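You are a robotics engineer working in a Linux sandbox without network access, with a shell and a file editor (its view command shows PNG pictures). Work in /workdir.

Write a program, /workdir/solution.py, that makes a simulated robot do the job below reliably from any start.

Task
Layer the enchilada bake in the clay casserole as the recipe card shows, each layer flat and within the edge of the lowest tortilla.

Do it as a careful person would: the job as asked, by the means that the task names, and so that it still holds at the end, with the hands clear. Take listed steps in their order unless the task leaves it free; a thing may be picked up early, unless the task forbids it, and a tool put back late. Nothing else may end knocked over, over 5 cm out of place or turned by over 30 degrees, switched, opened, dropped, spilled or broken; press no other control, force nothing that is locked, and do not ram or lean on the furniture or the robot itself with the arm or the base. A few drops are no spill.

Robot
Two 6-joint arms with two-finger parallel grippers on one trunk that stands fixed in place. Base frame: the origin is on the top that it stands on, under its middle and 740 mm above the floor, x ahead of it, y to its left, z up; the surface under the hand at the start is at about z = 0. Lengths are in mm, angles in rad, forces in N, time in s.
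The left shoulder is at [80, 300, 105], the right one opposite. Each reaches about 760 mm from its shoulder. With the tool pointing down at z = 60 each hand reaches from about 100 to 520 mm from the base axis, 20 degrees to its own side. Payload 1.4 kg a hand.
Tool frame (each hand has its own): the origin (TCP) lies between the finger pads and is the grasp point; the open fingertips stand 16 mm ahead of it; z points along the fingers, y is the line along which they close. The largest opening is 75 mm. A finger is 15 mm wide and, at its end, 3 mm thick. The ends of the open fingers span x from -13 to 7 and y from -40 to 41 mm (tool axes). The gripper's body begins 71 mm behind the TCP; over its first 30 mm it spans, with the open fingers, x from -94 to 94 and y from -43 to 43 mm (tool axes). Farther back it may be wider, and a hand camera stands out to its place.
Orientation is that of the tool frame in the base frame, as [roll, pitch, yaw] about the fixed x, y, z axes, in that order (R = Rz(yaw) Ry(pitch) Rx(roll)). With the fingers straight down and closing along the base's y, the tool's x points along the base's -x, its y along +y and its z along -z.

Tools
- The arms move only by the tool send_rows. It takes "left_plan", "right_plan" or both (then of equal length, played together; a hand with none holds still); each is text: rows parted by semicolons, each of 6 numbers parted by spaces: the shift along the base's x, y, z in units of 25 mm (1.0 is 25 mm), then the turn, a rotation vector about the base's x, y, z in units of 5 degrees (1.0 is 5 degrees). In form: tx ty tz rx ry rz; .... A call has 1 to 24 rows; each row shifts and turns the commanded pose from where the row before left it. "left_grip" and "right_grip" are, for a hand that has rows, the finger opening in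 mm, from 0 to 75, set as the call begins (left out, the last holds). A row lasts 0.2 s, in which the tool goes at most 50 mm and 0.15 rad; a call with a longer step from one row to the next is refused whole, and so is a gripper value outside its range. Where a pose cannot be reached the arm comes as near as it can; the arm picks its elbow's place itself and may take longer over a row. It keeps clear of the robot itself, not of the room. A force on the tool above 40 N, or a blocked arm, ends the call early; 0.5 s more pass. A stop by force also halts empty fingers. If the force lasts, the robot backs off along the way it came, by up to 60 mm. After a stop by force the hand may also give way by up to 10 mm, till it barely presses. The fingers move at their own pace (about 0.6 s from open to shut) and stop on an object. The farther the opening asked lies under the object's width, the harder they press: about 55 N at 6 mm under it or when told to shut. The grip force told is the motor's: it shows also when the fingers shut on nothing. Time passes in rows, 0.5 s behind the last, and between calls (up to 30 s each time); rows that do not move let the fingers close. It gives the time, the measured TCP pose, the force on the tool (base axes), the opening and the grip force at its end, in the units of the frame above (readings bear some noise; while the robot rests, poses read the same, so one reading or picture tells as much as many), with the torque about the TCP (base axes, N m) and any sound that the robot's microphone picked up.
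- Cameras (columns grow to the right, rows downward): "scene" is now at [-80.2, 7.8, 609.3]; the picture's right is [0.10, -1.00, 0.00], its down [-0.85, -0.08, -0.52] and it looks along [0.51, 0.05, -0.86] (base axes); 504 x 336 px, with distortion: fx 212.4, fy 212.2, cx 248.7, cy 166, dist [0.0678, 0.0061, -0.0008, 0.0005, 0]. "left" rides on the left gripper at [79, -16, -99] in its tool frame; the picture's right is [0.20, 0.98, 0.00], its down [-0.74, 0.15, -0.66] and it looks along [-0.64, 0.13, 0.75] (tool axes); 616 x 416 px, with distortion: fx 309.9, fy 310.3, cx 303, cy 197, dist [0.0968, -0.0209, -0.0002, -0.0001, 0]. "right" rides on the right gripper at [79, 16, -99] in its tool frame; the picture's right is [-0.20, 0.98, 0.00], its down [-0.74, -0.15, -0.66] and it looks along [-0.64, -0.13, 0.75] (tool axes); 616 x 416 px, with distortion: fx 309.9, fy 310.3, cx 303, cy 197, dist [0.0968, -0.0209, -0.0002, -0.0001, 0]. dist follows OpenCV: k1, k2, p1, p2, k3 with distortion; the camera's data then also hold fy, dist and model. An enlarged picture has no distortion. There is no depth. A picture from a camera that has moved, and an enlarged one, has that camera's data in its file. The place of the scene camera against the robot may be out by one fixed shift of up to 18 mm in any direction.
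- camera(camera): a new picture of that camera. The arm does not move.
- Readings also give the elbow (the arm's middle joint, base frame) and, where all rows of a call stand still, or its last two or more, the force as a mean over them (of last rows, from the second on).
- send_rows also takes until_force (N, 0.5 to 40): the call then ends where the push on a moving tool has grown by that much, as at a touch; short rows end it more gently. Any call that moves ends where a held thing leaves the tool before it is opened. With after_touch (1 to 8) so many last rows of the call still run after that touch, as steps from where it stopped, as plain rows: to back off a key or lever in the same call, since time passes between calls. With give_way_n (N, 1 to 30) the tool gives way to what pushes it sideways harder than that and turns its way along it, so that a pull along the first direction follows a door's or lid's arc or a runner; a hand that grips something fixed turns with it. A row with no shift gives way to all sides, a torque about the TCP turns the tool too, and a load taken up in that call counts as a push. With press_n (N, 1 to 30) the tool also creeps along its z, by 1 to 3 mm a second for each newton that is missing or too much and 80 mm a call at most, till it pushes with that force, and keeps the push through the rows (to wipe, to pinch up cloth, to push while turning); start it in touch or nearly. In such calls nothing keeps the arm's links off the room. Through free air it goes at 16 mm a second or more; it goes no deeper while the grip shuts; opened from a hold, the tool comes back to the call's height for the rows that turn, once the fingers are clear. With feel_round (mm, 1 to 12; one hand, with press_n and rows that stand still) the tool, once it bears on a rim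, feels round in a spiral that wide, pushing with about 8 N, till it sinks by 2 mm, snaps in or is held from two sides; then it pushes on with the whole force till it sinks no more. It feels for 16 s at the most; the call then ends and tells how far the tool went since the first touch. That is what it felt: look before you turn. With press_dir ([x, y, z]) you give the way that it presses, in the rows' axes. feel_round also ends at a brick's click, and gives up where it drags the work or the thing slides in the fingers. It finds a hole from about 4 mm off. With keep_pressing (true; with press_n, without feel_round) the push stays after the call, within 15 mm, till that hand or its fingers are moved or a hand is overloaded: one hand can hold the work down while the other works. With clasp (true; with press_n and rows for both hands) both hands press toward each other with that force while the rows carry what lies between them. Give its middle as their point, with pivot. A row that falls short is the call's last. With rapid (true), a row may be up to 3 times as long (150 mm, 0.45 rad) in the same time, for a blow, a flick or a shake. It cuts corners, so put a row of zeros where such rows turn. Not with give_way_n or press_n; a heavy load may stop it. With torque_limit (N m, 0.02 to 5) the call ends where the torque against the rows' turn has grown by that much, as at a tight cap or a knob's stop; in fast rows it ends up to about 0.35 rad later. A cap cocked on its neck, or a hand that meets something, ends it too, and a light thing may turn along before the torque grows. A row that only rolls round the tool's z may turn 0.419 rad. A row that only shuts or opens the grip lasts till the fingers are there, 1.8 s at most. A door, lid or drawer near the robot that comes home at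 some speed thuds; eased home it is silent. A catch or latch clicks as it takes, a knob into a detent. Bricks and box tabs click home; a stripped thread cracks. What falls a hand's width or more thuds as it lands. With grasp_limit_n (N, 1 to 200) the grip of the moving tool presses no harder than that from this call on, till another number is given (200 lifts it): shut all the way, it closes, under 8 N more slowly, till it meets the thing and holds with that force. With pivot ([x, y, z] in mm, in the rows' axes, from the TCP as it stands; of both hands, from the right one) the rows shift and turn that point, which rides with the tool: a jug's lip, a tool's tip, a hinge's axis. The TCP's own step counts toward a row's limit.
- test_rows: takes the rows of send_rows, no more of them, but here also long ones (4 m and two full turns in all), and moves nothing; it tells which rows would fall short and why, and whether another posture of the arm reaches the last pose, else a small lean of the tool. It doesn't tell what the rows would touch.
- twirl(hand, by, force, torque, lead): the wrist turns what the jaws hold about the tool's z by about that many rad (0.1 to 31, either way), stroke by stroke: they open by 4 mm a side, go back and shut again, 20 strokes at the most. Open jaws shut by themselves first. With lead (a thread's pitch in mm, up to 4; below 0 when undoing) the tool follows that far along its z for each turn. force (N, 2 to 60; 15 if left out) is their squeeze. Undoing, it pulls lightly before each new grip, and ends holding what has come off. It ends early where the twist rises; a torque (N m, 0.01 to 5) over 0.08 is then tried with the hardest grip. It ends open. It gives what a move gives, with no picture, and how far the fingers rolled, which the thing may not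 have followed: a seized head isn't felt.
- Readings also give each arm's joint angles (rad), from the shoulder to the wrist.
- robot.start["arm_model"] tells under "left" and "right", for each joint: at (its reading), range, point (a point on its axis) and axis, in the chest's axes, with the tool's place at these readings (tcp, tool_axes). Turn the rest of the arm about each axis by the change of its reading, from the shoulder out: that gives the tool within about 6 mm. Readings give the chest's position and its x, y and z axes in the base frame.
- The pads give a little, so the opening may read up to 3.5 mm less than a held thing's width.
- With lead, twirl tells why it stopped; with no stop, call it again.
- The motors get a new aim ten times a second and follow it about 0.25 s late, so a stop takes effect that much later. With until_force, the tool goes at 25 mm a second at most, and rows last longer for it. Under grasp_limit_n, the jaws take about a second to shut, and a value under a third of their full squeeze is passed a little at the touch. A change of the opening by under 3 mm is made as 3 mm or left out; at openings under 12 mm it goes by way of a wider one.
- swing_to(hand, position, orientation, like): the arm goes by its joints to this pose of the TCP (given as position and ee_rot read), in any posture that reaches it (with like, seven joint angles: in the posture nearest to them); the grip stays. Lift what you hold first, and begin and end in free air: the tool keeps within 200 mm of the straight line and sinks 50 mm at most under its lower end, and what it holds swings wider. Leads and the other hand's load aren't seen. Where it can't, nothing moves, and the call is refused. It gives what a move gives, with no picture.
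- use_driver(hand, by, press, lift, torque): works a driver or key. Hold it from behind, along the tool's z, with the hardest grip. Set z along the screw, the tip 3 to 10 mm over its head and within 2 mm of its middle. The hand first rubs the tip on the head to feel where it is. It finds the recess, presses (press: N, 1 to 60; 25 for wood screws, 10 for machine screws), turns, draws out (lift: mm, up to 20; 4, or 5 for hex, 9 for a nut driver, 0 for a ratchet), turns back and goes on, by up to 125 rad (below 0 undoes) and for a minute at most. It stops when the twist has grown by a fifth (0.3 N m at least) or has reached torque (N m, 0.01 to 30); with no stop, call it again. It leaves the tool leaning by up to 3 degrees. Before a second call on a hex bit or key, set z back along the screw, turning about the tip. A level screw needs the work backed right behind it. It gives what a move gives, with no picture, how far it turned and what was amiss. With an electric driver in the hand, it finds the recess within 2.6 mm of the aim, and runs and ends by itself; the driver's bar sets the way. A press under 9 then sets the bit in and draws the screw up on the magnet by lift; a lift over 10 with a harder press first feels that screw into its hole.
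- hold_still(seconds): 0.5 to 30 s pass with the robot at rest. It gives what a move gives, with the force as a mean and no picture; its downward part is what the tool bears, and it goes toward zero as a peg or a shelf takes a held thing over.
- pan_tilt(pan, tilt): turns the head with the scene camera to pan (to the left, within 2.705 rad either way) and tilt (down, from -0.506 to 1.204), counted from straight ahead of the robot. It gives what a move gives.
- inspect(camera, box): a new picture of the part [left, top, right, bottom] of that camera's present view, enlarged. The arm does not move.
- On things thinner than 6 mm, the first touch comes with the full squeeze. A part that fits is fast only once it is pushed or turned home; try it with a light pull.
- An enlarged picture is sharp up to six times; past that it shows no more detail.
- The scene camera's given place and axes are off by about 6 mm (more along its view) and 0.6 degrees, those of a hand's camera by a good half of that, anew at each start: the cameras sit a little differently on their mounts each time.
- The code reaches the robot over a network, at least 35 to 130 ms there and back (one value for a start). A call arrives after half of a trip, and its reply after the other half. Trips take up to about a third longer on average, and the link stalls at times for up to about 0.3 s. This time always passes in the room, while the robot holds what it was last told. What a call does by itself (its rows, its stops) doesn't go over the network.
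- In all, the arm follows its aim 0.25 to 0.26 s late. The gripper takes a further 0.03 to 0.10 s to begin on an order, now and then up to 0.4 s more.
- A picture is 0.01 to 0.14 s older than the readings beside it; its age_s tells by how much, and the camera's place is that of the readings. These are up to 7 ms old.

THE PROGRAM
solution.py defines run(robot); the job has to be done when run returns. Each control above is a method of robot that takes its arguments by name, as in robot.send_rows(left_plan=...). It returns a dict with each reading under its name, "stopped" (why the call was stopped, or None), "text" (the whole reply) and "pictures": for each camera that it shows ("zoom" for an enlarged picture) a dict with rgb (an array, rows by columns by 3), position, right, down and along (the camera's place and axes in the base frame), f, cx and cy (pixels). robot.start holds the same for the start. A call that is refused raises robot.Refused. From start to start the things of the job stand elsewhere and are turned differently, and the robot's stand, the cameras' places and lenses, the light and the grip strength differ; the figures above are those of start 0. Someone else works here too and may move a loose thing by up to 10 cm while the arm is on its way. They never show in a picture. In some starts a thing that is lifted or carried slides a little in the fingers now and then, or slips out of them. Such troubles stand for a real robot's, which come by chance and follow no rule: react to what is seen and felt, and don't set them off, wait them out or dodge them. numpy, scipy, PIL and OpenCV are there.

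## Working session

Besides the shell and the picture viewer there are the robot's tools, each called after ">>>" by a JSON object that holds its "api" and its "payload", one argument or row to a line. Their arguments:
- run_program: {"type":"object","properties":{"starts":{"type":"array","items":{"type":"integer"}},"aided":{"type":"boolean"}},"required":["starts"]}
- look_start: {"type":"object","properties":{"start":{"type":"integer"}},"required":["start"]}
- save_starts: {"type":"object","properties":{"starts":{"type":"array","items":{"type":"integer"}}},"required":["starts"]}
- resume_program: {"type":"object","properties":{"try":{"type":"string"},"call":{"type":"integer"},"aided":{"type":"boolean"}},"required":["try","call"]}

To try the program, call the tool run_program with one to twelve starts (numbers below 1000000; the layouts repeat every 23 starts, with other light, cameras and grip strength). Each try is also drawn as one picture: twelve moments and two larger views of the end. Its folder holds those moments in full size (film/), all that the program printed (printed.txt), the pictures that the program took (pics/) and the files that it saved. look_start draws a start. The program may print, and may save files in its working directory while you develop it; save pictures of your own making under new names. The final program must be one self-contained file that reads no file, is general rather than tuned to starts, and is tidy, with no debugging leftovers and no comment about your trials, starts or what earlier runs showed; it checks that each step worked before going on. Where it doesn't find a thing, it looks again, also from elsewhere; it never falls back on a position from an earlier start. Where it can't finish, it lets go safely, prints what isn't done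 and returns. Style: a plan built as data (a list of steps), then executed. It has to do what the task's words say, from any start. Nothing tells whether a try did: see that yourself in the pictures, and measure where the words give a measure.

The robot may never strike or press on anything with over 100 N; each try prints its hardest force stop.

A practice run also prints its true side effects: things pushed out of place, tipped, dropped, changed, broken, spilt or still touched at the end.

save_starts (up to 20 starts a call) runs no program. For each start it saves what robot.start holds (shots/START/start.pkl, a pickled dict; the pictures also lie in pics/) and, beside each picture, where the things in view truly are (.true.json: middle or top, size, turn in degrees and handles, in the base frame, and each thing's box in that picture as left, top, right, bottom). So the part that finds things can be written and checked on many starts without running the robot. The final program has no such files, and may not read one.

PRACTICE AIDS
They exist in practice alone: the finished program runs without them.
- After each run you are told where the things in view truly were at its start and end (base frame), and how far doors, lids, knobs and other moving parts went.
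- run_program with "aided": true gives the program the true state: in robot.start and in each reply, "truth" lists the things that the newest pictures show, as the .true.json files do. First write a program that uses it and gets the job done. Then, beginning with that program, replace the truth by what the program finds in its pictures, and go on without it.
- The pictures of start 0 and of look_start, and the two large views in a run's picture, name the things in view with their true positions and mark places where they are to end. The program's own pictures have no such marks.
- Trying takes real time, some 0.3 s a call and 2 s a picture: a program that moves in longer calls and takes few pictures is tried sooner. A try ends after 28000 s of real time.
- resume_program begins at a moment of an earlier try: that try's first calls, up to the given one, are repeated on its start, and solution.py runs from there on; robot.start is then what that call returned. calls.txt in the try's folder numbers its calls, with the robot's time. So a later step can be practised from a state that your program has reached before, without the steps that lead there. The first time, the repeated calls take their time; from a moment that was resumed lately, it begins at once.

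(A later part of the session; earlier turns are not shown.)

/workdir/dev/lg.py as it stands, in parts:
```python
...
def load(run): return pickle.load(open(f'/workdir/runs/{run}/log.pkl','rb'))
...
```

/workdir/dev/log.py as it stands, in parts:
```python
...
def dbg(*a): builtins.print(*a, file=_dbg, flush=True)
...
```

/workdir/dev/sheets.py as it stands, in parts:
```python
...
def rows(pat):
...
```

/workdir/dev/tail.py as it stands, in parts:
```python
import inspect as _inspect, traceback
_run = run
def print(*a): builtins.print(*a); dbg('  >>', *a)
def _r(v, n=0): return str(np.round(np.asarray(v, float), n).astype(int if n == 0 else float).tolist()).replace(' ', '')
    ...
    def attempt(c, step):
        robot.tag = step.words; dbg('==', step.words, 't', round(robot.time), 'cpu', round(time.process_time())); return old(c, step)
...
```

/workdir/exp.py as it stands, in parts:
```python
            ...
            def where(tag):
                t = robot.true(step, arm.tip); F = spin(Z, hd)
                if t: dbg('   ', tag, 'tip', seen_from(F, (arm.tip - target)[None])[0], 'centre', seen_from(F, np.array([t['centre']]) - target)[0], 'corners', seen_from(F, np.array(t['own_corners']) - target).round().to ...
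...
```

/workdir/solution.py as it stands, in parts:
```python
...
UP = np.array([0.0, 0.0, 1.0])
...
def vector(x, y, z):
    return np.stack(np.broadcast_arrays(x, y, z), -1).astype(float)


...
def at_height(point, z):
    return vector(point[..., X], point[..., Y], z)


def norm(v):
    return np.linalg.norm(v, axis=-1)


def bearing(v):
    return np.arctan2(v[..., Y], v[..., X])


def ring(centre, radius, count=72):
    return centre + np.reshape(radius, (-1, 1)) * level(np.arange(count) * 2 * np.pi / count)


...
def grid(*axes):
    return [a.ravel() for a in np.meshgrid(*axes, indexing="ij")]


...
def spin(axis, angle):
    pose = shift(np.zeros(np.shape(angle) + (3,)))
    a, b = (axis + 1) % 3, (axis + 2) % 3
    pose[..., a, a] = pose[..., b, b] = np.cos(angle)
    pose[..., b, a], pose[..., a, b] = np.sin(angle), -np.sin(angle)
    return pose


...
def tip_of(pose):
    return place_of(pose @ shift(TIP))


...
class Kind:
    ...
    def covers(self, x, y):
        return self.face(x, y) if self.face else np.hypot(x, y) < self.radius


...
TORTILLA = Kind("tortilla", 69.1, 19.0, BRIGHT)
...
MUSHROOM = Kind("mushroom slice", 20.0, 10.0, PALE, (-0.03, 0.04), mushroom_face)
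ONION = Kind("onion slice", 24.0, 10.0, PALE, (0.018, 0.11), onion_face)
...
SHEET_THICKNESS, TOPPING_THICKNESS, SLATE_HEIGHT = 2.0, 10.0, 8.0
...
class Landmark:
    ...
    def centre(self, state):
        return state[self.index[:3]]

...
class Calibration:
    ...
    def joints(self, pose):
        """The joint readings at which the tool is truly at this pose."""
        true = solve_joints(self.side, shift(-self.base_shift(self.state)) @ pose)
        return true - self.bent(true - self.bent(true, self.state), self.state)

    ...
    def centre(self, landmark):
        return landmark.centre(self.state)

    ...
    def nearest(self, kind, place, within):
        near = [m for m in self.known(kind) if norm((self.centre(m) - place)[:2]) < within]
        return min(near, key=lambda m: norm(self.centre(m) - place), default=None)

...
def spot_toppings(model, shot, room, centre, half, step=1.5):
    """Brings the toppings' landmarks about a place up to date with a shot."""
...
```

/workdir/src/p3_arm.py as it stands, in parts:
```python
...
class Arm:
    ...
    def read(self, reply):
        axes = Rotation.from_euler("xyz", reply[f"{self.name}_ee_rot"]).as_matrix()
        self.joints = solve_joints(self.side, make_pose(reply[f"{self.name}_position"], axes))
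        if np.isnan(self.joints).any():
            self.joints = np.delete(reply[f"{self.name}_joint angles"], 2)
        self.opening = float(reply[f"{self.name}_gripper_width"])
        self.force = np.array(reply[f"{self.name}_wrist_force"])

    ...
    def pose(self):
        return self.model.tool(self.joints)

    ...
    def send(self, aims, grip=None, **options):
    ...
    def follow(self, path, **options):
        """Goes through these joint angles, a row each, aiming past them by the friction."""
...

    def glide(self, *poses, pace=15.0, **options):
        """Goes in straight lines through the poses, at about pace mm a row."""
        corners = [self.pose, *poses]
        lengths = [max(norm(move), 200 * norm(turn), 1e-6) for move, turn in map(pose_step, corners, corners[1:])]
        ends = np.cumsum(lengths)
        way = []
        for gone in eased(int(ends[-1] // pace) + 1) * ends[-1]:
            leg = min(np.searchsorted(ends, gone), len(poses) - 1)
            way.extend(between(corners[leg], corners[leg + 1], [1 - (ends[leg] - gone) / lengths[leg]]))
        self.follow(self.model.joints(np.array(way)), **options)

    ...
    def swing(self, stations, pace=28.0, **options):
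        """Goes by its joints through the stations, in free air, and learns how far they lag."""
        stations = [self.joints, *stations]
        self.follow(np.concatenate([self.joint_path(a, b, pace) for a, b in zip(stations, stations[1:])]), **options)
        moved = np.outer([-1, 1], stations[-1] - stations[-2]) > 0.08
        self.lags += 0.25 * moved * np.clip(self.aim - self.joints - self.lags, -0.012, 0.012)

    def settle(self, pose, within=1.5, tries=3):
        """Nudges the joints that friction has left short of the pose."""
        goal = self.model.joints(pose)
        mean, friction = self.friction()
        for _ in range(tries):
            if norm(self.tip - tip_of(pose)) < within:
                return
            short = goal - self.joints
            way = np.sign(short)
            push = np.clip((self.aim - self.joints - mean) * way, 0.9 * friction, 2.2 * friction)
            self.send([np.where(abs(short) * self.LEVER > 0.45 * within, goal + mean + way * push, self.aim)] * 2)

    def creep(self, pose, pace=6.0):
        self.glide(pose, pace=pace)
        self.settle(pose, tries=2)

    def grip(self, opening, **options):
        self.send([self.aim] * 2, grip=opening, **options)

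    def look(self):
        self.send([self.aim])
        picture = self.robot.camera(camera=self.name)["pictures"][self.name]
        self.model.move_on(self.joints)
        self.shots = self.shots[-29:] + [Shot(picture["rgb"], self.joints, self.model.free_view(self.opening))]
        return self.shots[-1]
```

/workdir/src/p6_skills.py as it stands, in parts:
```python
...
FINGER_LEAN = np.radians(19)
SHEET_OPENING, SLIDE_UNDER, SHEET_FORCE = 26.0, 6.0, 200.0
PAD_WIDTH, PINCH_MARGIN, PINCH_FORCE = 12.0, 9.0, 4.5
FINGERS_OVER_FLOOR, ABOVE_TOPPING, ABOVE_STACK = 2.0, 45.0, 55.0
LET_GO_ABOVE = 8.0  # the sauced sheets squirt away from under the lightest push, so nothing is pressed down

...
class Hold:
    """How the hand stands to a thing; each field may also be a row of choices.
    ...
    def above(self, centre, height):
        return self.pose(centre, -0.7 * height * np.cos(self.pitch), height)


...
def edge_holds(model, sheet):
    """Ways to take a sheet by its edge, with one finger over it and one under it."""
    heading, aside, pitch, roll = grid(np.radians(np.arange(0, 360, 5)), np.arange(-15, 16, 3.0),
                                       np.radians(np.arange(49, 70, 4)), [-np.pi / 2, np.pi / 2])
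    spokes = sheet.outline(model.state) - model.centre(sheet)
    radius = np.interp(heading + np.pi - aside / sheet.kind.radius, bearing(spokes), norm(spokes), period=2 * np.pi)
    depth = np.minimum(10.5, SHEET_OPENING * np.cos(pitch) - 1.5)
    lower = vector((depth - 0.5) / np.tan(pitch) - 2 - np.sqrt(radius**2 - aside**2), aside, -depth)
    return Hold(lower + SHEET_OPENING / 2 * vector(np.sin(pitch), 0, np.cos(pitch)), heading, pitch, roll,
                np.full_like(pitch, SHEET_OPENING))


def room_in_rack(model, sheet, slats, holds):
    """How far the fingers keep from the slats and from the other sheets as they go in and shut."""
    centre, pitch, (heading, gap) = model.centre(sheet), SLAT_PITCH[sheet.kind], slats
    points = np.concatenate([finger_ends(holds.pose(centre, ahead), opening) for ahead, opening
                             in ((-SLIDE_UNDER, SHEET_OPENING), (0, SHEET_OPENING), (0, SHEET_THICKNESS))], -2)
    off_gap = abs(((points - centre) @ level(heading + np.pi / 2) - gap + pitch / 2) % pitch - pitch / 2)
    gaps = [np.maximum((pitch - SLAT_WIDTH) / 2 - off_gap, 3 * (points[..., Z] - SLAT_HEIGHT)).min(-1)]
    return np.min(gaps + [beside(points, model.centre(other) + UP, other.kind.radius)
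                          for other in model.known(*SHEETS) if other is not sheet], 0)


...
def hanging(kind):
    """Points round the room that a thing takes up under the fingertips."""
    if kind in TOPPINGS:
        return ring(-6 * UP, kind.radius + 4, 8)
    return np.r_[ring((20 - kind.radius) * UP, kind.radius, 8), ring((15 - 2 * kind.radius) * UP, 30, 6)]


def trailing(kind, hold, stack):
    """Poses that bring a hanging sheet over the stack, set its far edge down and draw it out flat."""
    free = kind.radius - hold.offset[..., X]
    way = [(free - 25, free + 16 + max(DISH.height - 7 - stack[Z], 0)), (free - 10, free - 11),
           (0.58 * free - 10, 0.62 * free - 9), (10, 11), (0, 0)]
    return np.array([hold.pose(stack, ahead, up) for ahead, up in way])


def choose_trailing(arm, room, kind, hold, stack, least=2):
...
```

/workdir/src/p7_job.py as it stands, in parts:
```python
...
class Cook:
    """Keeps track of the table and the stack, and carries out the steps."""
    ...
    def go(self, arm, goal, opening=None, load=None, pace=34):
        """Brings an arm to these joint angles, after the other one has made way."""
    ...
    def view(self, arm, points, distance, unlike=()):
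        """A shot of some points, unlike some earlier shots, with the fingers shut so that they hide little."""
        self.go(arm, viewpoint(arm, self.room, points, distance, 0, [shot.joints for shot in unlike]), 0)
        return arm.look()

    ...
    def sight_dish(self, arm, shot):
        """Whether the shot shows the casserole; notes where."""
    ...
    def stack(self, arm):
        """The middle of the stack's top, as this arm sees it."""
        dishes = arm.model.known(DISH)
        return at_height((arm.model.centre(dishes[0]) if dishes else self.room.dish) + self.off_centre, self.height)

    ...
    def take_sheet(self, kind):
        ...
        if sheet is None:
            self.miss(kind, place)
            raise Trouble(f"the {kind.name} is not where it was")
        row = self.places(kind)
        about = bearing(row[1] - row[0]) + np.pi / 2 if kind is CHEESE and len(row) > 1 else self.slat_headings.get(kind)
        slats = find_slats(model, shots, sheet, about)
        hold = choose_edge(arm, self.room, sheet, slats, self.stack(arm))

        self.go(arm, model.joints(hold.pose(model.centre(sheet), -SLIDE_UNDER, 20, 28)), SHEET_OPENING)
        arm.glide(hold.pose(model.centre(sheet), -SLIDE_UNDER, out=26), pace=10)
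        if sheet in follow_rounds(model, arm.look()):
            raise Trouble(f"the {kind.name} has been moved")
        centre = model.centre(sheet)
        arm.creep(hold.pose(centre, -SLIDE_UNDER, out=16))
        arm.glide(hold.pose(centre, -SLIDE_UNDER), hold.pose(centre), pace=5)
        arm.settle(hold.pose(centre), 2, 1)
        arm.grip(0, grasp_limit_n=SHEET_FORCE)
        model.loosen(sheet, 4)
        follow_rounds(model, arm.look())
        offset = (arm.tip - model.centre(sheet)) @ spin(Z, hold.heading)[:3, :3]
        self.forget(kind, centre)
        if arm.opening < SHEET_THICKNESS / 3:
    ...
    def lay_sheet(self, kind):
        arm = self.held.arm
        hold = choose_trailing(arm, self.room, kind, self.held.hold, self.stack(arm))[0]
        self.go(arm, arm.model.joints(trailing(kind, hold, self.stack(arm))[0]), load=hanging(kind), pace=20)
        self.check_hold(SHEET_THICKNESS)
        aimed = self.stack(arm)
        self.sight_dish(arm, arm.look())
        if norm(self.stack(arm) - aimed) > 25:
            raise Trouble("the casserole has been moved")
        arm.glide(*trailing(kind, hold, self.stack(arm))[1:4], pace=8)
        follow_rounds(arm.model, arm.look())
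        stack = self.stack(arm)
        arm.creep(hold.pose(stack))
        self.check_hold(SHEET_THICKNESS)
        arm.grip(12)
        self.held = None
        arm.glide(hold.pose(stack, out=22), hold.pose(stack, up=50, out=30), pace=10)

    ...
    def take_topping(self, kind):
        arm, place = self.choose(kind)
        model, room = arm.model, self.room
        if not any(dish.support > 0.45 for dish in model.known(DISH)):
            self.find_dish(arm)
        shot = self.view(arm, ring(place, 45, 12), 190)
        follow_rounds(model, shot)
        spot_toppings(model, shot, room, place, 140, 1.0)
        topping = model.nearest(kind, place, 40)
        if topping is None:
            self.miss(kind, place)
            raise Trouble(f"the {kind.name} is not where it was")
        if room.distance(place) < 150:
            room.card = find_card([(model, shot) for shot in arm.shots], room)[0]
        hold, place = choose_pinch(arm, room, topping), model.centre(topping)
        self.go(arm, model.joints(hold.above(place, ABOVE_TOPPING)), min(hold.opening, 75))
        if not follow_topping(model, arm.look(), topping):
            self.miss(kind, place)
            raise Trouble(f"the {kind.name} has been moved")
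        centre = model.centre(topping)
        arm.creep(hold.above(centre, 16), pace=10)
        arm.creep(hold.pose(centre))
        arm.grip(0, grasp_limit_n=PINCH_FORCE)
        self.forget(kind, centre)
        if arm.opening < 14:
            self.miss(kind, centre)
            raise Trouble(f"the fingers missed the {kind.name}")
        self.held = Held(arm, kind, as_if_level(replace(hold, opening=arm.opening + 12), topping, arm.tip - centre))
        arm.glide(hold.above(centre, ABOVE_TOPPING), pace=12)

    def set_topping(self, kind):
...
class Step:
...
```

```bash
cd /workdir; cp -r src old/src_ctx6; python - <<'E'
import sys; sys.path.insert(0,'dev'); from sub import sub
sub('p3_arm.py',
("""    def glide(self, *poses, pace=15.0, **options):
        \"\"\"Goes in straight lines through the poses, at about pace mm a row.\"\"\"""",
"""    def glide(self, *poses, pace=15.0, pause=0, **options):
        \"\"\"Goes in straight lines through the poses, at about pace mm a row, and pauses for some rows.\"\"\""""),
("self.follow(self.model.joints(np.array(way)), **options)","self.follow(self.model.joints(np.array(way + pause * way[-1:])), **options)"),
("""    def settle(self, pose, within=1.5, tries=3):
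        \"\"\"Nudges the joints that friction has left short of the pose.\"\"\"""",
"""    def settle(self, pose, within=1.5, tries=3, lower=0.0):
        \"\"\"Nudges the joints that friction has left short of the pose; the tips may stay that much lower.\"\"\""""),
("""            if norm(self.tip - tip_of(pose)) < within:
                return
""","""            off = self.tip - tip_of(pose)
            if norm(off - np.clip(off[Z], -lower, 0) * UP) < within:
                return
"""),
("""            self.send([np.where(abs(short) * self.LEVER > 0.45 * within, goal + mean + way * push, self.aim)] * 2)

    def creep(self, pose, pace=6.0):
        self.glide(pose, pace=pace)
        self.settle(pose, tries=2)
""","""            nudge = (abs(short) * self.LEVER > 0.45 * within) * (goal + mean + way * push - self.aim)
            self.send(self.aim + np.outer([0.5, 1, 1, 1], nudge))

    def creep(self, pose, pace=6.0, **leeway):
        self.glide(pose, pace=pace, pause=1)
        self.settle(pose, **leeway)
"""))
sub('p6_skills.py',("LET_GO_ABOVE = 8.0 ","LET_GO_ABOVE = 13.0 "),
("""    depth = np.minimum(10.5, SHEET_OPENING * np.cos(pitch) - 1.5)
    lower = vector((depth - 0.5) / np.tan(pitch) - 2 - np.sqrt(radius**2 - aside**2), aside, -depth)
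    return Hold(lower + SHEET_OPENING / 2 * vector(np.sin(pitch), 0, np.cos(pitch)), heading, pitch, roll,
                np.full_like(pitch, SHEET_OPENING))
""","""    opening = np.maximum(SHEET_OPENING, (UNDER_SHEET + 2) / np.cos(pitch))
    lower = vector((UNDER_SHEET - 0.5) / np.tan(pitch) - 2 - np.sqrt(radius**2 - aside**2), aside, -UNDER_SHEET)
    return Hold(lower + opening[:, None] / 2 * vector(np.sin(pitch), 0, np.cos(pitch)), heading, pitch, roll, opening)
"""),
("SHEET_OPENING, SLIDE_UNDER, SHEET_FORCE = 26.0, 6.0, 200.0","SHEET_OPENING, UNDER_SHEET, SLIDE_UNDER, SHEET_FORCE = 26.0, 10.5, 6.0, 200.0"),
("in ((-SLIDE_UNDER, SHEET_OPENING), (0, SHEET_OPENING), (0, SHEET_THICKNESS))]","in ((-SLIDE_UNDER, holds.opening), (0, holds.opening), (0, SHEET_THICKNESS))]"))
sub('p7_job.py',("-SLIDE_UNDER, 20, 28)), SHEET_OPENING)","-SLIDE_UNDER, 20, 28)), hold.opening)"),
("arm.creep(hold.pose(centre, -SLIDE_UNDER, out=16))","arm.creep(hold.pose(centre, -SLIDE_UNDER, out=16), tries=2)"),
("arm.creep(hold.pose(stack))","arm.creep(hold.pose(stack), tries=2)"),
("""        arm.creep(hold.above(centre, 16), pace=10)
        arm.creep(hold.pose(centre))""","""        arm.creep(hold.above(centre, 16), 10, within=2.5, tries=2)
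        arm.creep(hold.pose(centre), 4, within=1.8, tries=4, lower=2)"""))
E
cat > dev/exp_ab.py <<'E'

def _run(robot):
    cook = Cook(robot); cook.attempt(Step('survey', Cook.survey)); rng = np.random.default_rng(int(abs(cook.room.dish[0] * 100)))
    def true(name, near): return min([t for t in robot.calls[-1][3]['truth'] if name in t['name']], key=lambda t: norm(np.array(t['centre']) - near))
    kind = TORTILLA; cook.take_sheet(kind); arm = cook.held.arm
    hold = choose_trailing(arm, cook.room, kind, cook.held.hold, cook.stack(arm))[0]
    cook.go(arm, arm.model.joints(trailing(kind, hold, cook.stack(arm))[0]), load=hanging(kind), pace=20)
    cook.sight_dish(arm, arm.look()); L = kind.radius - hold.offset[X]; stack = cook.stack(arm); R = spin(Z, hold.heading)[:3, :3]
    top = (L - 20, L + 42)
    V = dict(V1=[(L - 10, L - 11), (0.58 * L - 10, 0.62 * L - 9), (10, 11)], V2=[(L - 2, L + 3), (L - 42, L - 22), (10, 11)],
             V3=[(L - 9, L + 5), (L - 55, L - 22), (10, 11)], V4=[(L + 5, L + 3), (L - 35, L - 22), (10, 11)])
    for dz, dy in ((0, 0), (-8, 0), (6, 0), (-3, 10), (-3, -10)):
        for name, way in V.items():
            s = stack + R @ [0, dy, 0]
            arm.glide(*[hold.pose(s, a, u + dz * (u > 30)) for a, u in way], pace=8, pause=1)
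            t = true('tort', stack); d = np.array(true('cass', stack)['centre'])
            dbg('A', name, dz, dy, 'p', _r(np.degrees(hold.pitch)), _r((t['centre'] - at_height(d, 0)) @ R - [0, dy, 0]), t['top_z'], t['lies_open'], arm.opening)
            arm.glide(hold.pose(s, 0.5 * L, 0.75 * L), hold.pose(stack, *top), pace=16, pause=1)
            if arm.opening < 0.8: break
        if arm.opening < 0.8: break
    else:
        arm.glide(*[hold.pose(stack, a, u) for a, u in V['V2']], hold.pose(stack), pace=8); arm.grip(12)
        arm.glide(hold.pose(stack, out=22), hold.pose(stack, up=50, out=30), pace=10)
    cook.held = None
    for kind, count in ((ONION, 20), (MUSHROOM, 8)):
        cook.take_topping(kind); arm = cook.busy; m = arm.model; hold = cook.held.hold
        if arm.name != 'right': cook.set_topping(kind); cook.take_topping(kind); arm = cook.busy; m = arm.model; hold = cook.held.hold
        if arm.name != 'right': cook.set_topping(kind); continue
        cook.held = None
        home = vector(475, cook.room.right_wall + 255, 18); radial = bearing(home - arm.base)
        def put(hold, hd):
            h = replace(hold, heading=hd, pitch=max(hold.pitch, 0)); arm.swing([m.joints(h.above(home, 40))], 30); arm.glide(h.pose(home + 4 * UP), pace=10); arm.grip(hold.opening + 8); arm.glide(h.above(home, 40))
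        cook.go(arm, m.joints(replace(hold, heading=radial).above(home, 40))); put(hold, radial)
        shot = cook.view(arm, ring(home, 45, 12), 190); spot_toppings(m, shot, cook.room, home, 140, 1.0); top = m.nearest(kind, home, 40)
        if top is None: continue
        bias = m.centre(top) - true(kind.name[:4], home)['centre']; dyaw = top.yaw - np.radians(true(kind.name[:4], home)['yaw']); dbg('bias', _r(bias), _r(np.degrees(dyaw)))
        dyaw = round(dyaw / (np.pi / 2)) * np.pi / 2; c = home
        x, y = grid(*[np.arange(-26, 26.1, .5)] * 2); shape = vector(x, y, 0)[kind.covers(x, y)]
        for n in range(count):
            t = true(kind.name[:4], c - bias); c = t['centre'] + bias; yaw = np.radians(t['yaw']) + dyaw
            if norm(c - home) > 85 or t.get('tilt', 0) > 8: dbg('lost', t); break
            p, extra = [(46, 2), (46, 9), (46, 16), (56, 2), (56, 8), (56, 14), (72, 1), (72, 6)][rng.integers(8)]; p = np.radians(p)
            hds = radial + np.radians(rng.uniform(-45, 45, 3)); hd = min(hds, key=lambda h: abs(abs((np.degrees(h - yaw) + 90) % 180 - 90) - 55))
            S = shape @ spin(Z, hd - yaw)[:3, :3]; mid = (S.min(0) + S.max(0)) / 2
            hold = Hold(vector(mid[0] + extra, mid[1], 5.6 * np.cos(p) - 9), hd, p, 0.0, np.ptp(S[:, 1]) + 18)
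            arm.swing([m.joints(hold.above(c, 30))], 30, grip=hold.opening); arm.creep(hold.pose(c), 5, within=1.8, tries=3, lower=2)
            err = (arm.tip - tip_of(hold.pose(c))) @ spin(Z, hd)[:3, :3]
            arm.grip(0, grasp_limit_n=PINCH_FORCE); w = arm.opening; t1 = true(kind.name[:4], c - bias)
            with suppress(Slipped): arm.glide(hold.above(c, 35), pace=10, pause=1)
            t2 = true(kind.name[:4], c - bias); ok = t2['centre'][2] > t['centre'][2] + 15
            dbg('B', kind.name[:2], _r(np.degrees(p)), extra, _r(np.degrees(hd - yaw) % 360), 'err', _r(err), 'w', w, arm.opening, 'moved', _r((np.array(t1['centre']) - t['centre']) @ spin(Z, hd)[:3, :3]), 'turned', _r((t1['yaw'] - t['yaw'] + 180) % 360 - 180), 'tilt', t2.get('tilt'), 'OK' if ok else 'FAIL')
            if ok: put(replace(hold, opening=arm.opening + 10), radial + np.radians(rng.uniform(-45, 45))); c = home
E
cat src/p*.py dev/log.py > solution.py; sed -e 's/^_run = run$//' dev/tail.py >> solution.py; cat dev/exp_ab.py >> solution.py; python -c "import ast;ast.parse(open('solution.py').read())"; python - <<'E'
import pickle,numpy as np
T=pickle.load(open('/workdir/tmp/layouts.pkl','rb'))
for n in range(23):
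    b=[t['centre'] for t in T[n] if 'board' in t['name']]
    if b: print(n,b[0],[(t['name'][:2],int(np.hypot(*(np.array(t['centre'])-b[0])[:2]))) for t in T[n] if t['name'][:4] in('mush','onio','jala') and np.hypot(*(np.array(t['centre'])-b[0])[:2])<90])
E
```

```text
0 [471.0, -219.0, 4.0] [('mu', 57), ('on', 87), ('ja', 19)]
2 [471.0, -219.0, 4.0] []
4 [471.0, -219.0, 4.0] [('mu', 49)]
5 [471.0, -219.0, 4.0] [('mu', 80)]
6 [472.0, -227.0, 4.0] [('on', 44)]
8 [471.0, -319.0, 4.0] [('ja', 29)]
9 [471.0, -219.0, 4.0] [('ja', 60)]
10 [471.0, -319.0, 4.0] [('mu', 82)]
11 [471.0, -219.0, 4.0] [('on', 85)]
12 [471.0, -319.0, 4.0] [('ja', 66)]
13 [471.0, -219.0, 4.0] [('on', 59), ('ja', 34)]
15 [471.0, -247.0, 4.0] [('on', 88), ('ja', 48), ('ja', 76)]
16 [471.0, -219.0, 4.0] [('mu', 65), ('ja', 79)]
17 [471.0, -219.0, 4.0] [('on', 66)]
20 [471.0, -219.0, 4.0] [('mu', 54), ('ja', 89)]
21 [471.0, -219.0, 4.0] [('ja', 14)]
```

>>> {"api": "run_program", "payload": {
  "starts": [2,5,10,11,25],
  "aided": true
}}

```text
start 2: the program ran to its end; ended at 366 s after 161 calls; force stops 0; side effects: none; picture: runs/019_start2/film.png
truly, at the start (base frame, mm): sauced tortilla middle [237.0, 381.0, 19.0], its own corners [[286.0, 332.0, 18.0], [286.0, 429.0, 19.0], [188.0, 430.0, 19.0], [189.0, 332.0, 19.0]], 100% lying open; sauced tortilla middle [237.0, 547.0, 19.0], its own corners [[304.0, 530.0, 19.0], [254.0, 613.0, 19.0], [170.0, 564.0, 19.0], [221.0, 479.0, 19.0]], 100% lying open; sauced tortilla middle [385.0, 464.0, 19.0], its own corners [[452.0, 484.0, 19.0], [366.0, 529.0, 19.0], [320.0, 444.0, 19.0], [406.0, 397.0, 19.0]], 100% lying open; cheese slice middle [248.0, -117.0, 19.0], its own corners [[291.0, -153.0, 19.0], [284.0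, -75.0, 19.0], [205.0, -81.0, 19.0], [212.0, -160.0, 19.0]], 100% lying open; cheese slice middle [259.0, -249.0, 19.0], its own corners [[313.0, -264.0, 19.0], [275.0, -196.0, 19.0], [205.0, -233.0, 19.0], [243.0, -303.0, 19.0]], 100% lying open; cheese slice middle [270.0, -380.0, 19.0], its own corners [[327.0, -372.0, 19.0], [263.0, -326.0, 19.0], [216.0, -388.0, 19.0], [278.0, -436.0, 19.0]], 100% lying open; mushroom slice middle [424.0, -320.0, 13.0], turned -73.0 degrees; mushroom slice middle [463.0, 76.0, 5.0], turned -72.0 degrees; mushroom slice middle [682.0, -308.0, 5.0], turned -97.0 degrees; onion slice middle [569.0, -408.0, 5.0], turned -52.0 degrees; onion slice middle [477.0, -427.0, 5.0], turned -39.0 degrees; onion slice middle [477.0, -123.0, 13.0], turned -175.0 degrees; jalapeno ring middle [620.0, -206.0, 5.0], turned 156.0 degrees; jalapeno ring middle [489.0, -54.0, 5.0], turned 111.0 degrees; jalapeno ring middle [697.0, -238.0, 5.0], turned -71.0 degrees; clay casserole middle [305.0, 124.0, 22.0], turned 8.0 degrees
truly, at the end (base frame, mm): sauced tortilla middle [238.0, 381.0, 19.0], its own corners [[286.0, 332.0, 18.0], [286.0, 430.0, 19.0], [189.0, 430.0, 19.0], [189.0, 332.0, 19.0]], 100% lying open; sauced tortilla middle [238.0, 547.0, 19.0], its own corners [[304.0, 530.0, 19.0], [254.0, 613.0, 19.0], [170.0, 564.0, 19.0], [221.0, 479.0, 19.0]], 100% lying open; sauced tortilla middle [301.0, 131.0, 13.0], its own corners [[335.0, 139.0, 11.0], [326.0, 191.0, 8.0], [242.0, 146.0, 9.0], [286.0, 64.0, 21.0]], 86% lying open; cheese slice middle [248.0, -117.0, 19.0], its own corners [[291.0, -153.0, 19.0], [284.0, -75.0, 19.0], [205.0, -81.0, 19.0], [212.0, -160.0, 19.0]], 100% lying open; cheese slice middle [259.0, -249.0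, 19.0], its own corners [[313.0, -264.0, 19.0], [275.0, -196.0, 19.0], [205.0, -233.0, 19.0], [243.0, -303.0, 19.0]], 100% lying open; cheese slice middle [270.0, -380.0, 19.0], its own corners [[327.0, -372.0, 19.0], [263.0, -326.0, 19.0], [216.0, -388.0, 19.0], [278.0, -436.0, 19.0]], 100% lying open; mushroom slice middle [424.0, -320.0, 13.0], turned -73.0 degrees; mushroom slice middle [463.0, 76.0, 5.0], turned -72.0 degrees; mushroom slice middle [682.0, -308.0, 5.0], turned -97.0 degrees; onion slice middle [569.0, -408.0, 5.0], turned -52.0 degrees; onion slice middle [481.0, -457.0, 5.0], turned -101.0 degrees; clay casserole middle [305.0, 124.0, 22.0], turned 8.0 degrees; square slatted rack middle [312.0, 464.0, 9.0], turned -90.0 degrees; filling board middle [471.0, -219.0, 4.0], turned -90.0 degrees; long slatted rack middle [259.0, -249.0, 9.0], turned -85.0 degrees

start 5: the program ran to its end; ended at 654 s after 317 calls; force stops 0; side effects: none; picture: runs/019_start5/film.png
truly, at the start (base frame, mm): sauced tortilla middle [233.0, 364.0, 19.0], its own corners [[275.0, 310.0, 18.0], [288.0, 407.0, 19.0], [191.0, 419.0, 19.0], [179.0, 322.0, 19.0]], 100% lying open; sauced tortilla middle [254.0, 529.0, 19.0], its own corners [[318.0, 504.0, 19.0], [279.0, 593.0, 19.0], [189.0, 554.0, 19.0], [229.0, 464.0, 19.0]], 100% lying open; sauced tortilla middle [391.0, 428.0, 19.0], its own corners [[459.0, 440.0, 19.0], [379.0, 495.0, 19.0], [324.0, 417.0, 19.0], [402.0, 359.0, 19.0]], 100% lying open; cheese slice middle [223.0, -76.0, 19.0], its own corners [[267.0, -109.0, 19.0], [256.0, -31.0, 19.0], [178.0, -42.0, 19.0], [189.0, -121.0, 19.0]], 100% lying open; cheese slice middle [241.0, -207.0, 19.0], its own corners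 [[295.0, -219.0, 19.0], [253.0, -153.0, 19.0], [186.0, -194.0, 19.0], [228.0, -262.0, 19.0]], 100% lying open; cheese slice middle [260.0, -337.0, 19.0], its own corners [[315.0, -326.0, 19.0], [249.0, -283.0, 19.0], [205.0, -348.0, 19.0], [270.0, -393.0, 19.0]], 100% lying open; mushroom slice middle [456.0, -140.0, 13.0], turned 132.0 degrees; mushroom slice middle [541.0, -303.0, 13.0], turned 151.0 degrees; mushroom slice middle [621.0, -233.0, 5.0], turned 110.0 degrees; onion slice middle [397.0, -317.0, 13.0], turned 38.0 degrees; onion slice middle [391.0, -48.0, 5.0], turned -44.0 degrees; onion slice middle [488.0, -414.0, 5.0], turned -14.0 degrees; jalapeno ring middle [495.0, -15.0, 5.0], turned -86.0 degrees; jalapeno ring middle [480.0, -68.0, 5.0], turned -84.0 degrees; jalapeno ring middle [454.0, -341.0, 13.0], turned -58.0 degrees; clay casserole middle [298.0, 135.0, 22.0], turned -95.0 degrees
truly, at the end (base frame, mm): sauced tortilla middle [234.0, 365.0, 19.0], its own corners [[276.0, 311.0, 18.0], [288.0, 407.0, 19.0], [191.0, 420.0, 19.0], [179.0, 322.0, 19.0]], 100% lying open; sauced tortilla middle [254.0, 529.0, 19.0], its own corners [[318.0, 505.0, 19.0], [279.0, 593.0, 19.0], [190.0, 555.0, 19.0], [229.0, 464.0, 19.0]], 100% lying open; sauced tortilla middle [289.0, 143.0, 14.0], its own corners [[319.0, 156.0, 17.0], [311.0, 203.0, 8.0], [231.0, 152.0, 10.0], [278.0, 75.0, 23.0]], 81% lying open; cheese slice middle [223.0, -76.0, 19.0], its own corners [[267.0, -109.0, 19.0], [256.0, -31.0, 19.0], [178.0, -42.0, 19.0], [189.0, -121.0, 19.0]], 100% lying open; cheese slice middle [241.0, -207.0, 19.0], its own corners [[295.0, -219.0, 19.0], [253.0, -153.0, 19.0], [186.0, -194.0, 19.0], [228.0, -262.0, 19.0]], 100% lying open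; cheese slice middle [260.0, -337.0, 19.0], its own corners [[315.0, -326.0, 19.0], [249.0, -283.0, 19.0], [205.0, -348.0, 19.0], [270.0, -393.0, 19.0]], 100% lying open; mushroom slice middle [457.0, -140.0, 13.0], turned 132.0 degrees; mushroom slice middle [473.0, -218.0, 13.0], turned -116.0 degrees; mushroom slice middle [621.0, -233.0, 5.0], turned 110.0 degrees; onion slice middle [558.0, -246.0, 13.0], turned -179.0 degrees; onion slice middle [391.0, -48.0, 5.0], turned -44.0 degrees; onion slice middle [488.0, -414.0, 5.0], turned -14.0 degrees; jalapeno ring middle [495.0, -15.0, 5.0], turned -86.0 degrees; jalapeno ring middle [480.0, -68.0, 5.0], turned -84.0 degrees; jalapeno ring middle [455.0, -343.0, 12.0], turned -62.0 degrees; clay casserole middle [298.0, 135.0, 22.0], turned -95.0 degrees

start 10: the program ran to its end; ended at 590 s after 293 calls; force stops 0; side effects: none; picture: runs/019_start10/film.png
truly, at the start (base frame, mm): sauced tortilla middle [223.0, 244.0, 19.0], its own corners [[276.0, 199.0, 18.0], [268.0, 296.0, 19.0], [171.0, 289.0, 19.0], [179.0, 191.0, 19.0]], 100% lying open; sauced tortilla middle [210.0, 409.0, 19.0], its own corners [[278.0, 398.0, 19.0], [221.0, 476.0, 19.0], [141.0, 420.0, 19.0], [199.0, 340.0, 19.0]], 100% lying open; sauced tortilla middle [364.0, 339.0, 19.0], its own corners [[429.0, 364.0, 19.0], [339.0, 402.0, 19.0], [301.0, 313.0, 19.0], [390.0, 274.0, 19.0]], 100% lying open; cheese slice middle [221.0, -192.0, 19.0], its own corners [[257.0, -235.0, 19.0], [263.0, -156.0, 19.0], [184.0, -149.0, 19.0], [178.0, -229.0, 19.0]], 100% lying open; cheese slice middle [210.0, -324.0, 19.0], its own corners [[260.0, -348.0, 19.0], [234.0, -274.0, 19.0], [159.0, -299.0, 19.0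], [185.0, -375.0, 19.0]], 100% lying open; cheese slice middle [199.0, -455.0, 19.0], its own corners [[256.0, -457.0, 19.0], [201.0, -400.0, 19.0], [144.0, -454.0, 19.0], [198.0, -512.0, 19.0]], 100% lying open; mushroom slice middle [460.0, 33.0, 5.0], turned -78.0 degrees; mushroom slice middle [433.0, -246.0, 13.0], turned -25.0 degrees; mushroom slice middle [646.0, -469.0, 5.0], turned 59.0 degrees; onion slice middle [487.0, -177.0, 5.0], turned -114.0 degrees; onion slice middle [558.0, -387.0, 13.0], turned -61.0 degrees; onion slice middle [604.0, -317.0, 5.0], turned 140.0 degrees; jalapeno ring middle [464.0, -31.0, 5.0], turned -62.0 degrees; jalapeno ring middle [434.0, -502.0, 5.0], turned 90.0 degrees; clay casserole middle [300.0, 29.0, 22.0], turned -92.0 degrees; square slatted rack middle [290.0, 332.0, 9.0], turned -85.0 degrees
truly, at the end (base frame, mm): sauced tortilla middle [224.0, 244.0, 19.0], its own corners [[276.0, 199.0, 18.0], [268.0, 296.0, 19.0], [171.0, 288.0, 19.0], [179.0, 191.0, 19.0]], 100% lying open; sauced tortilla middle [210.0, 409.0, 19.0], its own corners [[278.0, 398.0, 19.0], [221.0, 476.0, 19.0], [142.0, 420.0, 19.0], [199.0, 340.0, 19.0]], 100% lying open; sauced tortilla middle [300.0, 26.0, 8.0], its own corners [[358.0, -13.0, 8.0], [338.0, 82.0, 8.0], [244.0, 63.0, 12.0], [261.0, -32.0, 8.0]], 100% lying open; cheese slice middle [221.0, -192.0, 19.0], its own corners [[257.0, -235.0, 19.0], [263.0, -156.0, 19.0], [184.0, -149.0, 19.0], [178.0, -229.0, 19.0]], 100% lying open; cheese slice middle [210.0, -324.0, 19.0], its own corners [[260.0, -348.0, 19.0], [234.0, -274.0, 19.0], [159.0, -299.0, 19.0], [185.0, -375.0, 19.0]], 100% lying open; cheese slice middle [199.0, -455.0, 19.0], its own corners [[256.0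, -457.0, 19.0], [201.0, -400.0, 19.0], [144.0, -454.0, 19.0], [198.0, -512.0, 19.0]], 100% lying open; mushroom slice middle [460.0, 33.0, 5.0], turned -78.0 degrees; mushroom slice middle [478.0, -315.0, 13.0], turned -174.0 degrees; mushroom slice middle [646.0, -469.0, 5.0], turned 59.0 degrees; onion slice middle [487.0, -177.0, 5.0], turned -114.0 degrees; onion slice middle [559.0, -387.0, 13.0], turned -61.0 degrees; onion slice middle [565.0, -306.0, 11.0], turned -154.0 degrees; jalapeno ring middle [464.0, -31.0, 5.0], turned -62.0 degrees; jalapeno ring middle [434.0, -502.0, 5.0], turned 90.0 degrees; clay casserole middle [300.0, 29.0, 22.0], turned -92.0 degrees; filling board middle [472.0, -319.0, 4.0], turned -90.0 degrees

start 11: the program ran to its end; ended at 691 s after 339 calls; force stops 0; side effects: none; picture: runs/019_start11/film.png
truly, at the start (base frame, mm): sauced tortilla middle [284.0, 378.0, 19.0], its own corners [[342.0, 341.0, 18.0], [321.0, 436.0, 19.0], [226.0, 416.0, 19.0], [247.0, 320.0, 19.0]], 100% lying open; sauced tortilla middle [248.0, 540.0, 19.0], its own corners [[317.0, 539.0, 19.0], [250.0, 609.0, 19.0], [179.0, 542.0, 19.0], [246.0, 471.0, 19.0]], 100% lying open; sauced tortilla middle [411.0, 491.0, 19.0], its own corners [[471.0, 526.0, 19.0], [377.0, 551.0, 19.0], [351.0, 458.0, 19.0], [445.0, 431.0, 19.0]], 100% lying open; cheese slice middle [238.0, -241.0, 19.0], its own corners [[293.0, -250.0, 19.0], [247.0, -186.0, 19.0], [183.0, -231.0, 19.0], [229.0, -296.0, 19.0]], 100% lying open; cheese slice middle [265.0, -370.0, 19.0], its own corners [[320.0, -355.0, 19.0], [251.0, -316.0, 19.0], [211.0, -384.0, 19.0], [279.0, -425.0, 19.0]], 100% lying open; mushroom slice middle [419.0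, -55.0, 5.0], turned 179.0 degrees; mushroom slice middle [496.0, 27.0, 5.0], turned 101.0 degrees; onion slice middle [439.0, -298.0, 13.0], turned 144.0 degrees; onion slice middle [572.0, -278.0, 9.0], turned -149.0 degrees; onion slice middle [472.0, -400.0, 5.0], turned -111.0 degrees; jalapeno ring middle [486.0, 201.0, 5.0], turned 80.0 degrees; jalapeno ring middle [398.0, -160.0, 13.0], turned -125.0 degrees; jalapeno ring middle [546.0, -372.0, 5.0], turned 144.0 degrees; clay casserole middle [316.0, 133.0, 22.0], turned -85.0 degrees; filling board middle [471.0, -219.0, 4.0], turned -90.0 degrees; long slatted rack middle [238.0, -240.0, 9.0], turned -78.0 degrees
truly, at the end (base frame, mm): sauced tortilla middle [285.0, 378.0, 19.0], its own corners [[342.0, 341.0, 18.0], [322.0, 436.0, 19.0], [226.0, 416.0, 19.0], [247.0, 320.0, 19.0]], 100% lying open; sauced tortilla middle [304.0, 131.0, 15.0], its own corners [[305.0, 98.0, 8.0], [347.0, 178.0, 24.0], [266.0, 175.0, 13.0], [266.0, 78.0, 8.0]], 78% lying open; sauced tortilla middle [411.0, 491.0, 19.0], its own corners [[472.0, 526.0, 19.0], [378.0, 551.0, 19.0], [352.0, 458.0, 19.0], [446.0, 430.0, 19.0]], 100% lying open; cheese slice middle [212.0, -111.0, 19.0], its own corners [[258.0, -142.0, 19.0], [242.0, -65.0, 19.0], [165.0, -80.0, 19.0], [181.0, -158.0, 19.0]], 100% lying open; cheese slice middle [238.0, -241.0, 19.0], its own corners [[293.0, -250.0, 19.0], [247.0, -186.0, 19.0], [183.0, -231.0, 19.0], [229.0, -296.0, 19.0]], 100% lying open; cheese slice middle [265.0, -370.0, 19.0], its own corners [[320.0, -355.0, 19.0], [251.0, -316.0, 19.0], [211.0, -384.0, 19.0], [279.0, -425.0, 19.0]], 100% lying open; mushroom slice middle [472.0, -212.0, 23.0], turned -175.0 degrees; mushroom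 slice middle [496.0, 27.0, 5.0], turned 101.0 degrees; mushroom slice middle [635.0, -165.0, 5.0], turned -80.0 degrees; onion slice middle [473.0, -215.0, 13.0], turned -78.0 degrees; onion slice middle [573.0, -278.0, 9.0], turned -147.0 degrees; onion slice middle [472.0, -400.0, 5.0], turned -111.0 degrees; jalapeno ring middle [486.0, 201.0, 5.0], turned 80.0 degrees; jalapeno ring middle [399.0, -160.0, 13.0], turned -125.0 degrees; jalapeno ring middle [546.0, -372.0, 5.0], turned 144.0 degrees; clay casserole middle [316.0, 133.0, 22.0], turned -85.0 degrees

start 25: the program ran to its end; ended at 494 s after 240 calls; force stops 0; side effects: none; picture: runs/019_start25/film.png
truly, at the start (base frame, mm): sauced tortilla middle [237.0, 381.0, 19.0], its own corners [[286.0, 332.0, 18.0], [286.0, 429.0, 19.0], [188.0, 430.0, 19.0], [189.0, 332.0, 19.0]], 100% lying open; sauced tortilla middle [237.0, 547.0, 19.0], its own corners [[304.0, 530.0, 19.0], [254.0, 613.0, 19.0], [170.0, 564.0, 19.0], [221.0, 479.0, 19.0]], 100% lying open; sauced tortilla middle [385.0, 464.0, 19.0], its own corners [[452.0, 484.0, 19.0], [366.0, 529.0, 19.0], [320.0, 444.0, 19.0], [406.0, 397.0, 19.0]], 100% lying open; cheese slice middle [248.0, -117.0, 19.0], its own corners [[291.0, -153.0, 19.0], [284.0, -75.0, 19.0], [205.0, -81.0, 19.0], [212.0, -160.0, 19.0]], 100% lying open; cheese slice middle [259.0, -249.0, 19.0], its own corners [[313.0, -264.0, 19.0], [275.0, -196.0, 19.0], [205.0, -233.0, 19.0], [243.0, -303.0, 19.0]], 100% lying open; cheese slice middle [270.0, -380.0, 19.0], its own corners [[327.0, -372.0, 19.0], [263.0, -326.0, 19.0], [216.0, -388.0, 19.0], [278.0, -436.0, 19.0]], 100% lying open; mushroom slice middle [424.0, -320.0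, 13.0], turned -73.0 degrees; mushroom slice middle [463.0, 76.0, 5.0], turned -72.0 degrees; mushroom slice middle [682.0, -308.0, 5.0], turned -97.0 degrees; onion slice middle [569.0, -408.0, 5.0], turned -52.0 degrees; onion slice middle [477.0, -427.0, 5.0], turned -39.0 degrees; onion slice middle [477.0, -123.0, 13.0], turned -175.0 degrees; jalapeno ring middle [620.0, -206.0, 5.0], turned 156.0 degrees; jalapeno ring middle [489.0, -54.0, 5.0], turned 111.0 degrees; jalapeno ring middle [697.0, -238.0, 5.0], turned -71.0 degrees; clay casserole middle [305.0, 124.0, 22.0], turned 8.0 degrees
truly, at the end (base frame, mm): sauced tortilla middle [238.0, 381.0, 19.0], its own corners [[286.0, 332.0, 18.0], [286.0, 430.0, 19.0], [189.0, 430.0, 19.0], [189.0, 332.0, 19.0]], 100% lying open; sauced tortilla middle [238.0, 547.0, 19.0], its own corners [[304.0, 530.0, 19.0], [254.0, 613.0, 19.0], [170.0, 564.0, 19.0], [221.0, 479.0, 19.0]], 100% lying open; sauced tortilla middle [295.0, 131.0, 13.0], its own corners [[318.0, 144.0, 15.0], [315.0, 193.0, 9.0], [236.0, 139.0, 10.0], [287.0, 62.0, 23.0]], 82% lying open; cheese slice middle [248.0, -117.0, 19.0], its own corners [[291.0, -153.0, 19.0], [284.0, -75.0, 19.0], [205.0, -81.0, 19.0], [212.0, -160.0, 19.0]], 100% lying open; cheese slice middle [259.0, -249.0, 19.0], its own corners [[313.0, -264.0, 19.0], [275.0, -196.0, 19.0], [205.0, -233.0, 19.0], [243.0, -303.0, 19.0]], 100% lying open; cheese slice middle [270.0, -380.0, 19.0], its own corners [[327.0, -372.0, 19.0], [263.0, -326.0, 19.0], [216.0, -388.0, 19.0], [278.0, -436.0, 19.0]], 100% lying open; mushroom slice middle [425.0, -322.0, 13.0], turned -73.0 degrees; mushroom slice middle [463.0, 76.0, 5.0], turned -72.0 degrees; mushroom slice middle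 [682.0, -308.0, 5.0], turned -97.0 degrees; onion slice middle [569.0, -408.0, 5.0], turned -52.0 degrees; onion slice middle [477.0, -427.0, 5.0], turned -39.0 degrees; onion slice middle [477.0, -228.0, 13.0], turned -2.0 degrees; jalapeno ring middle [620.0, -206.0, 5.0], turned 156.0 degrees; jalapeno ring middle [489.0, -54.0, 5.0], turned 111.0 degrees; jalapeno ring middle [697.0, -238.0, 5.0], turned -71.0 degrees; clay casserole middle [305.0, 124.0, 22.0], turned 8.0 degrees
```

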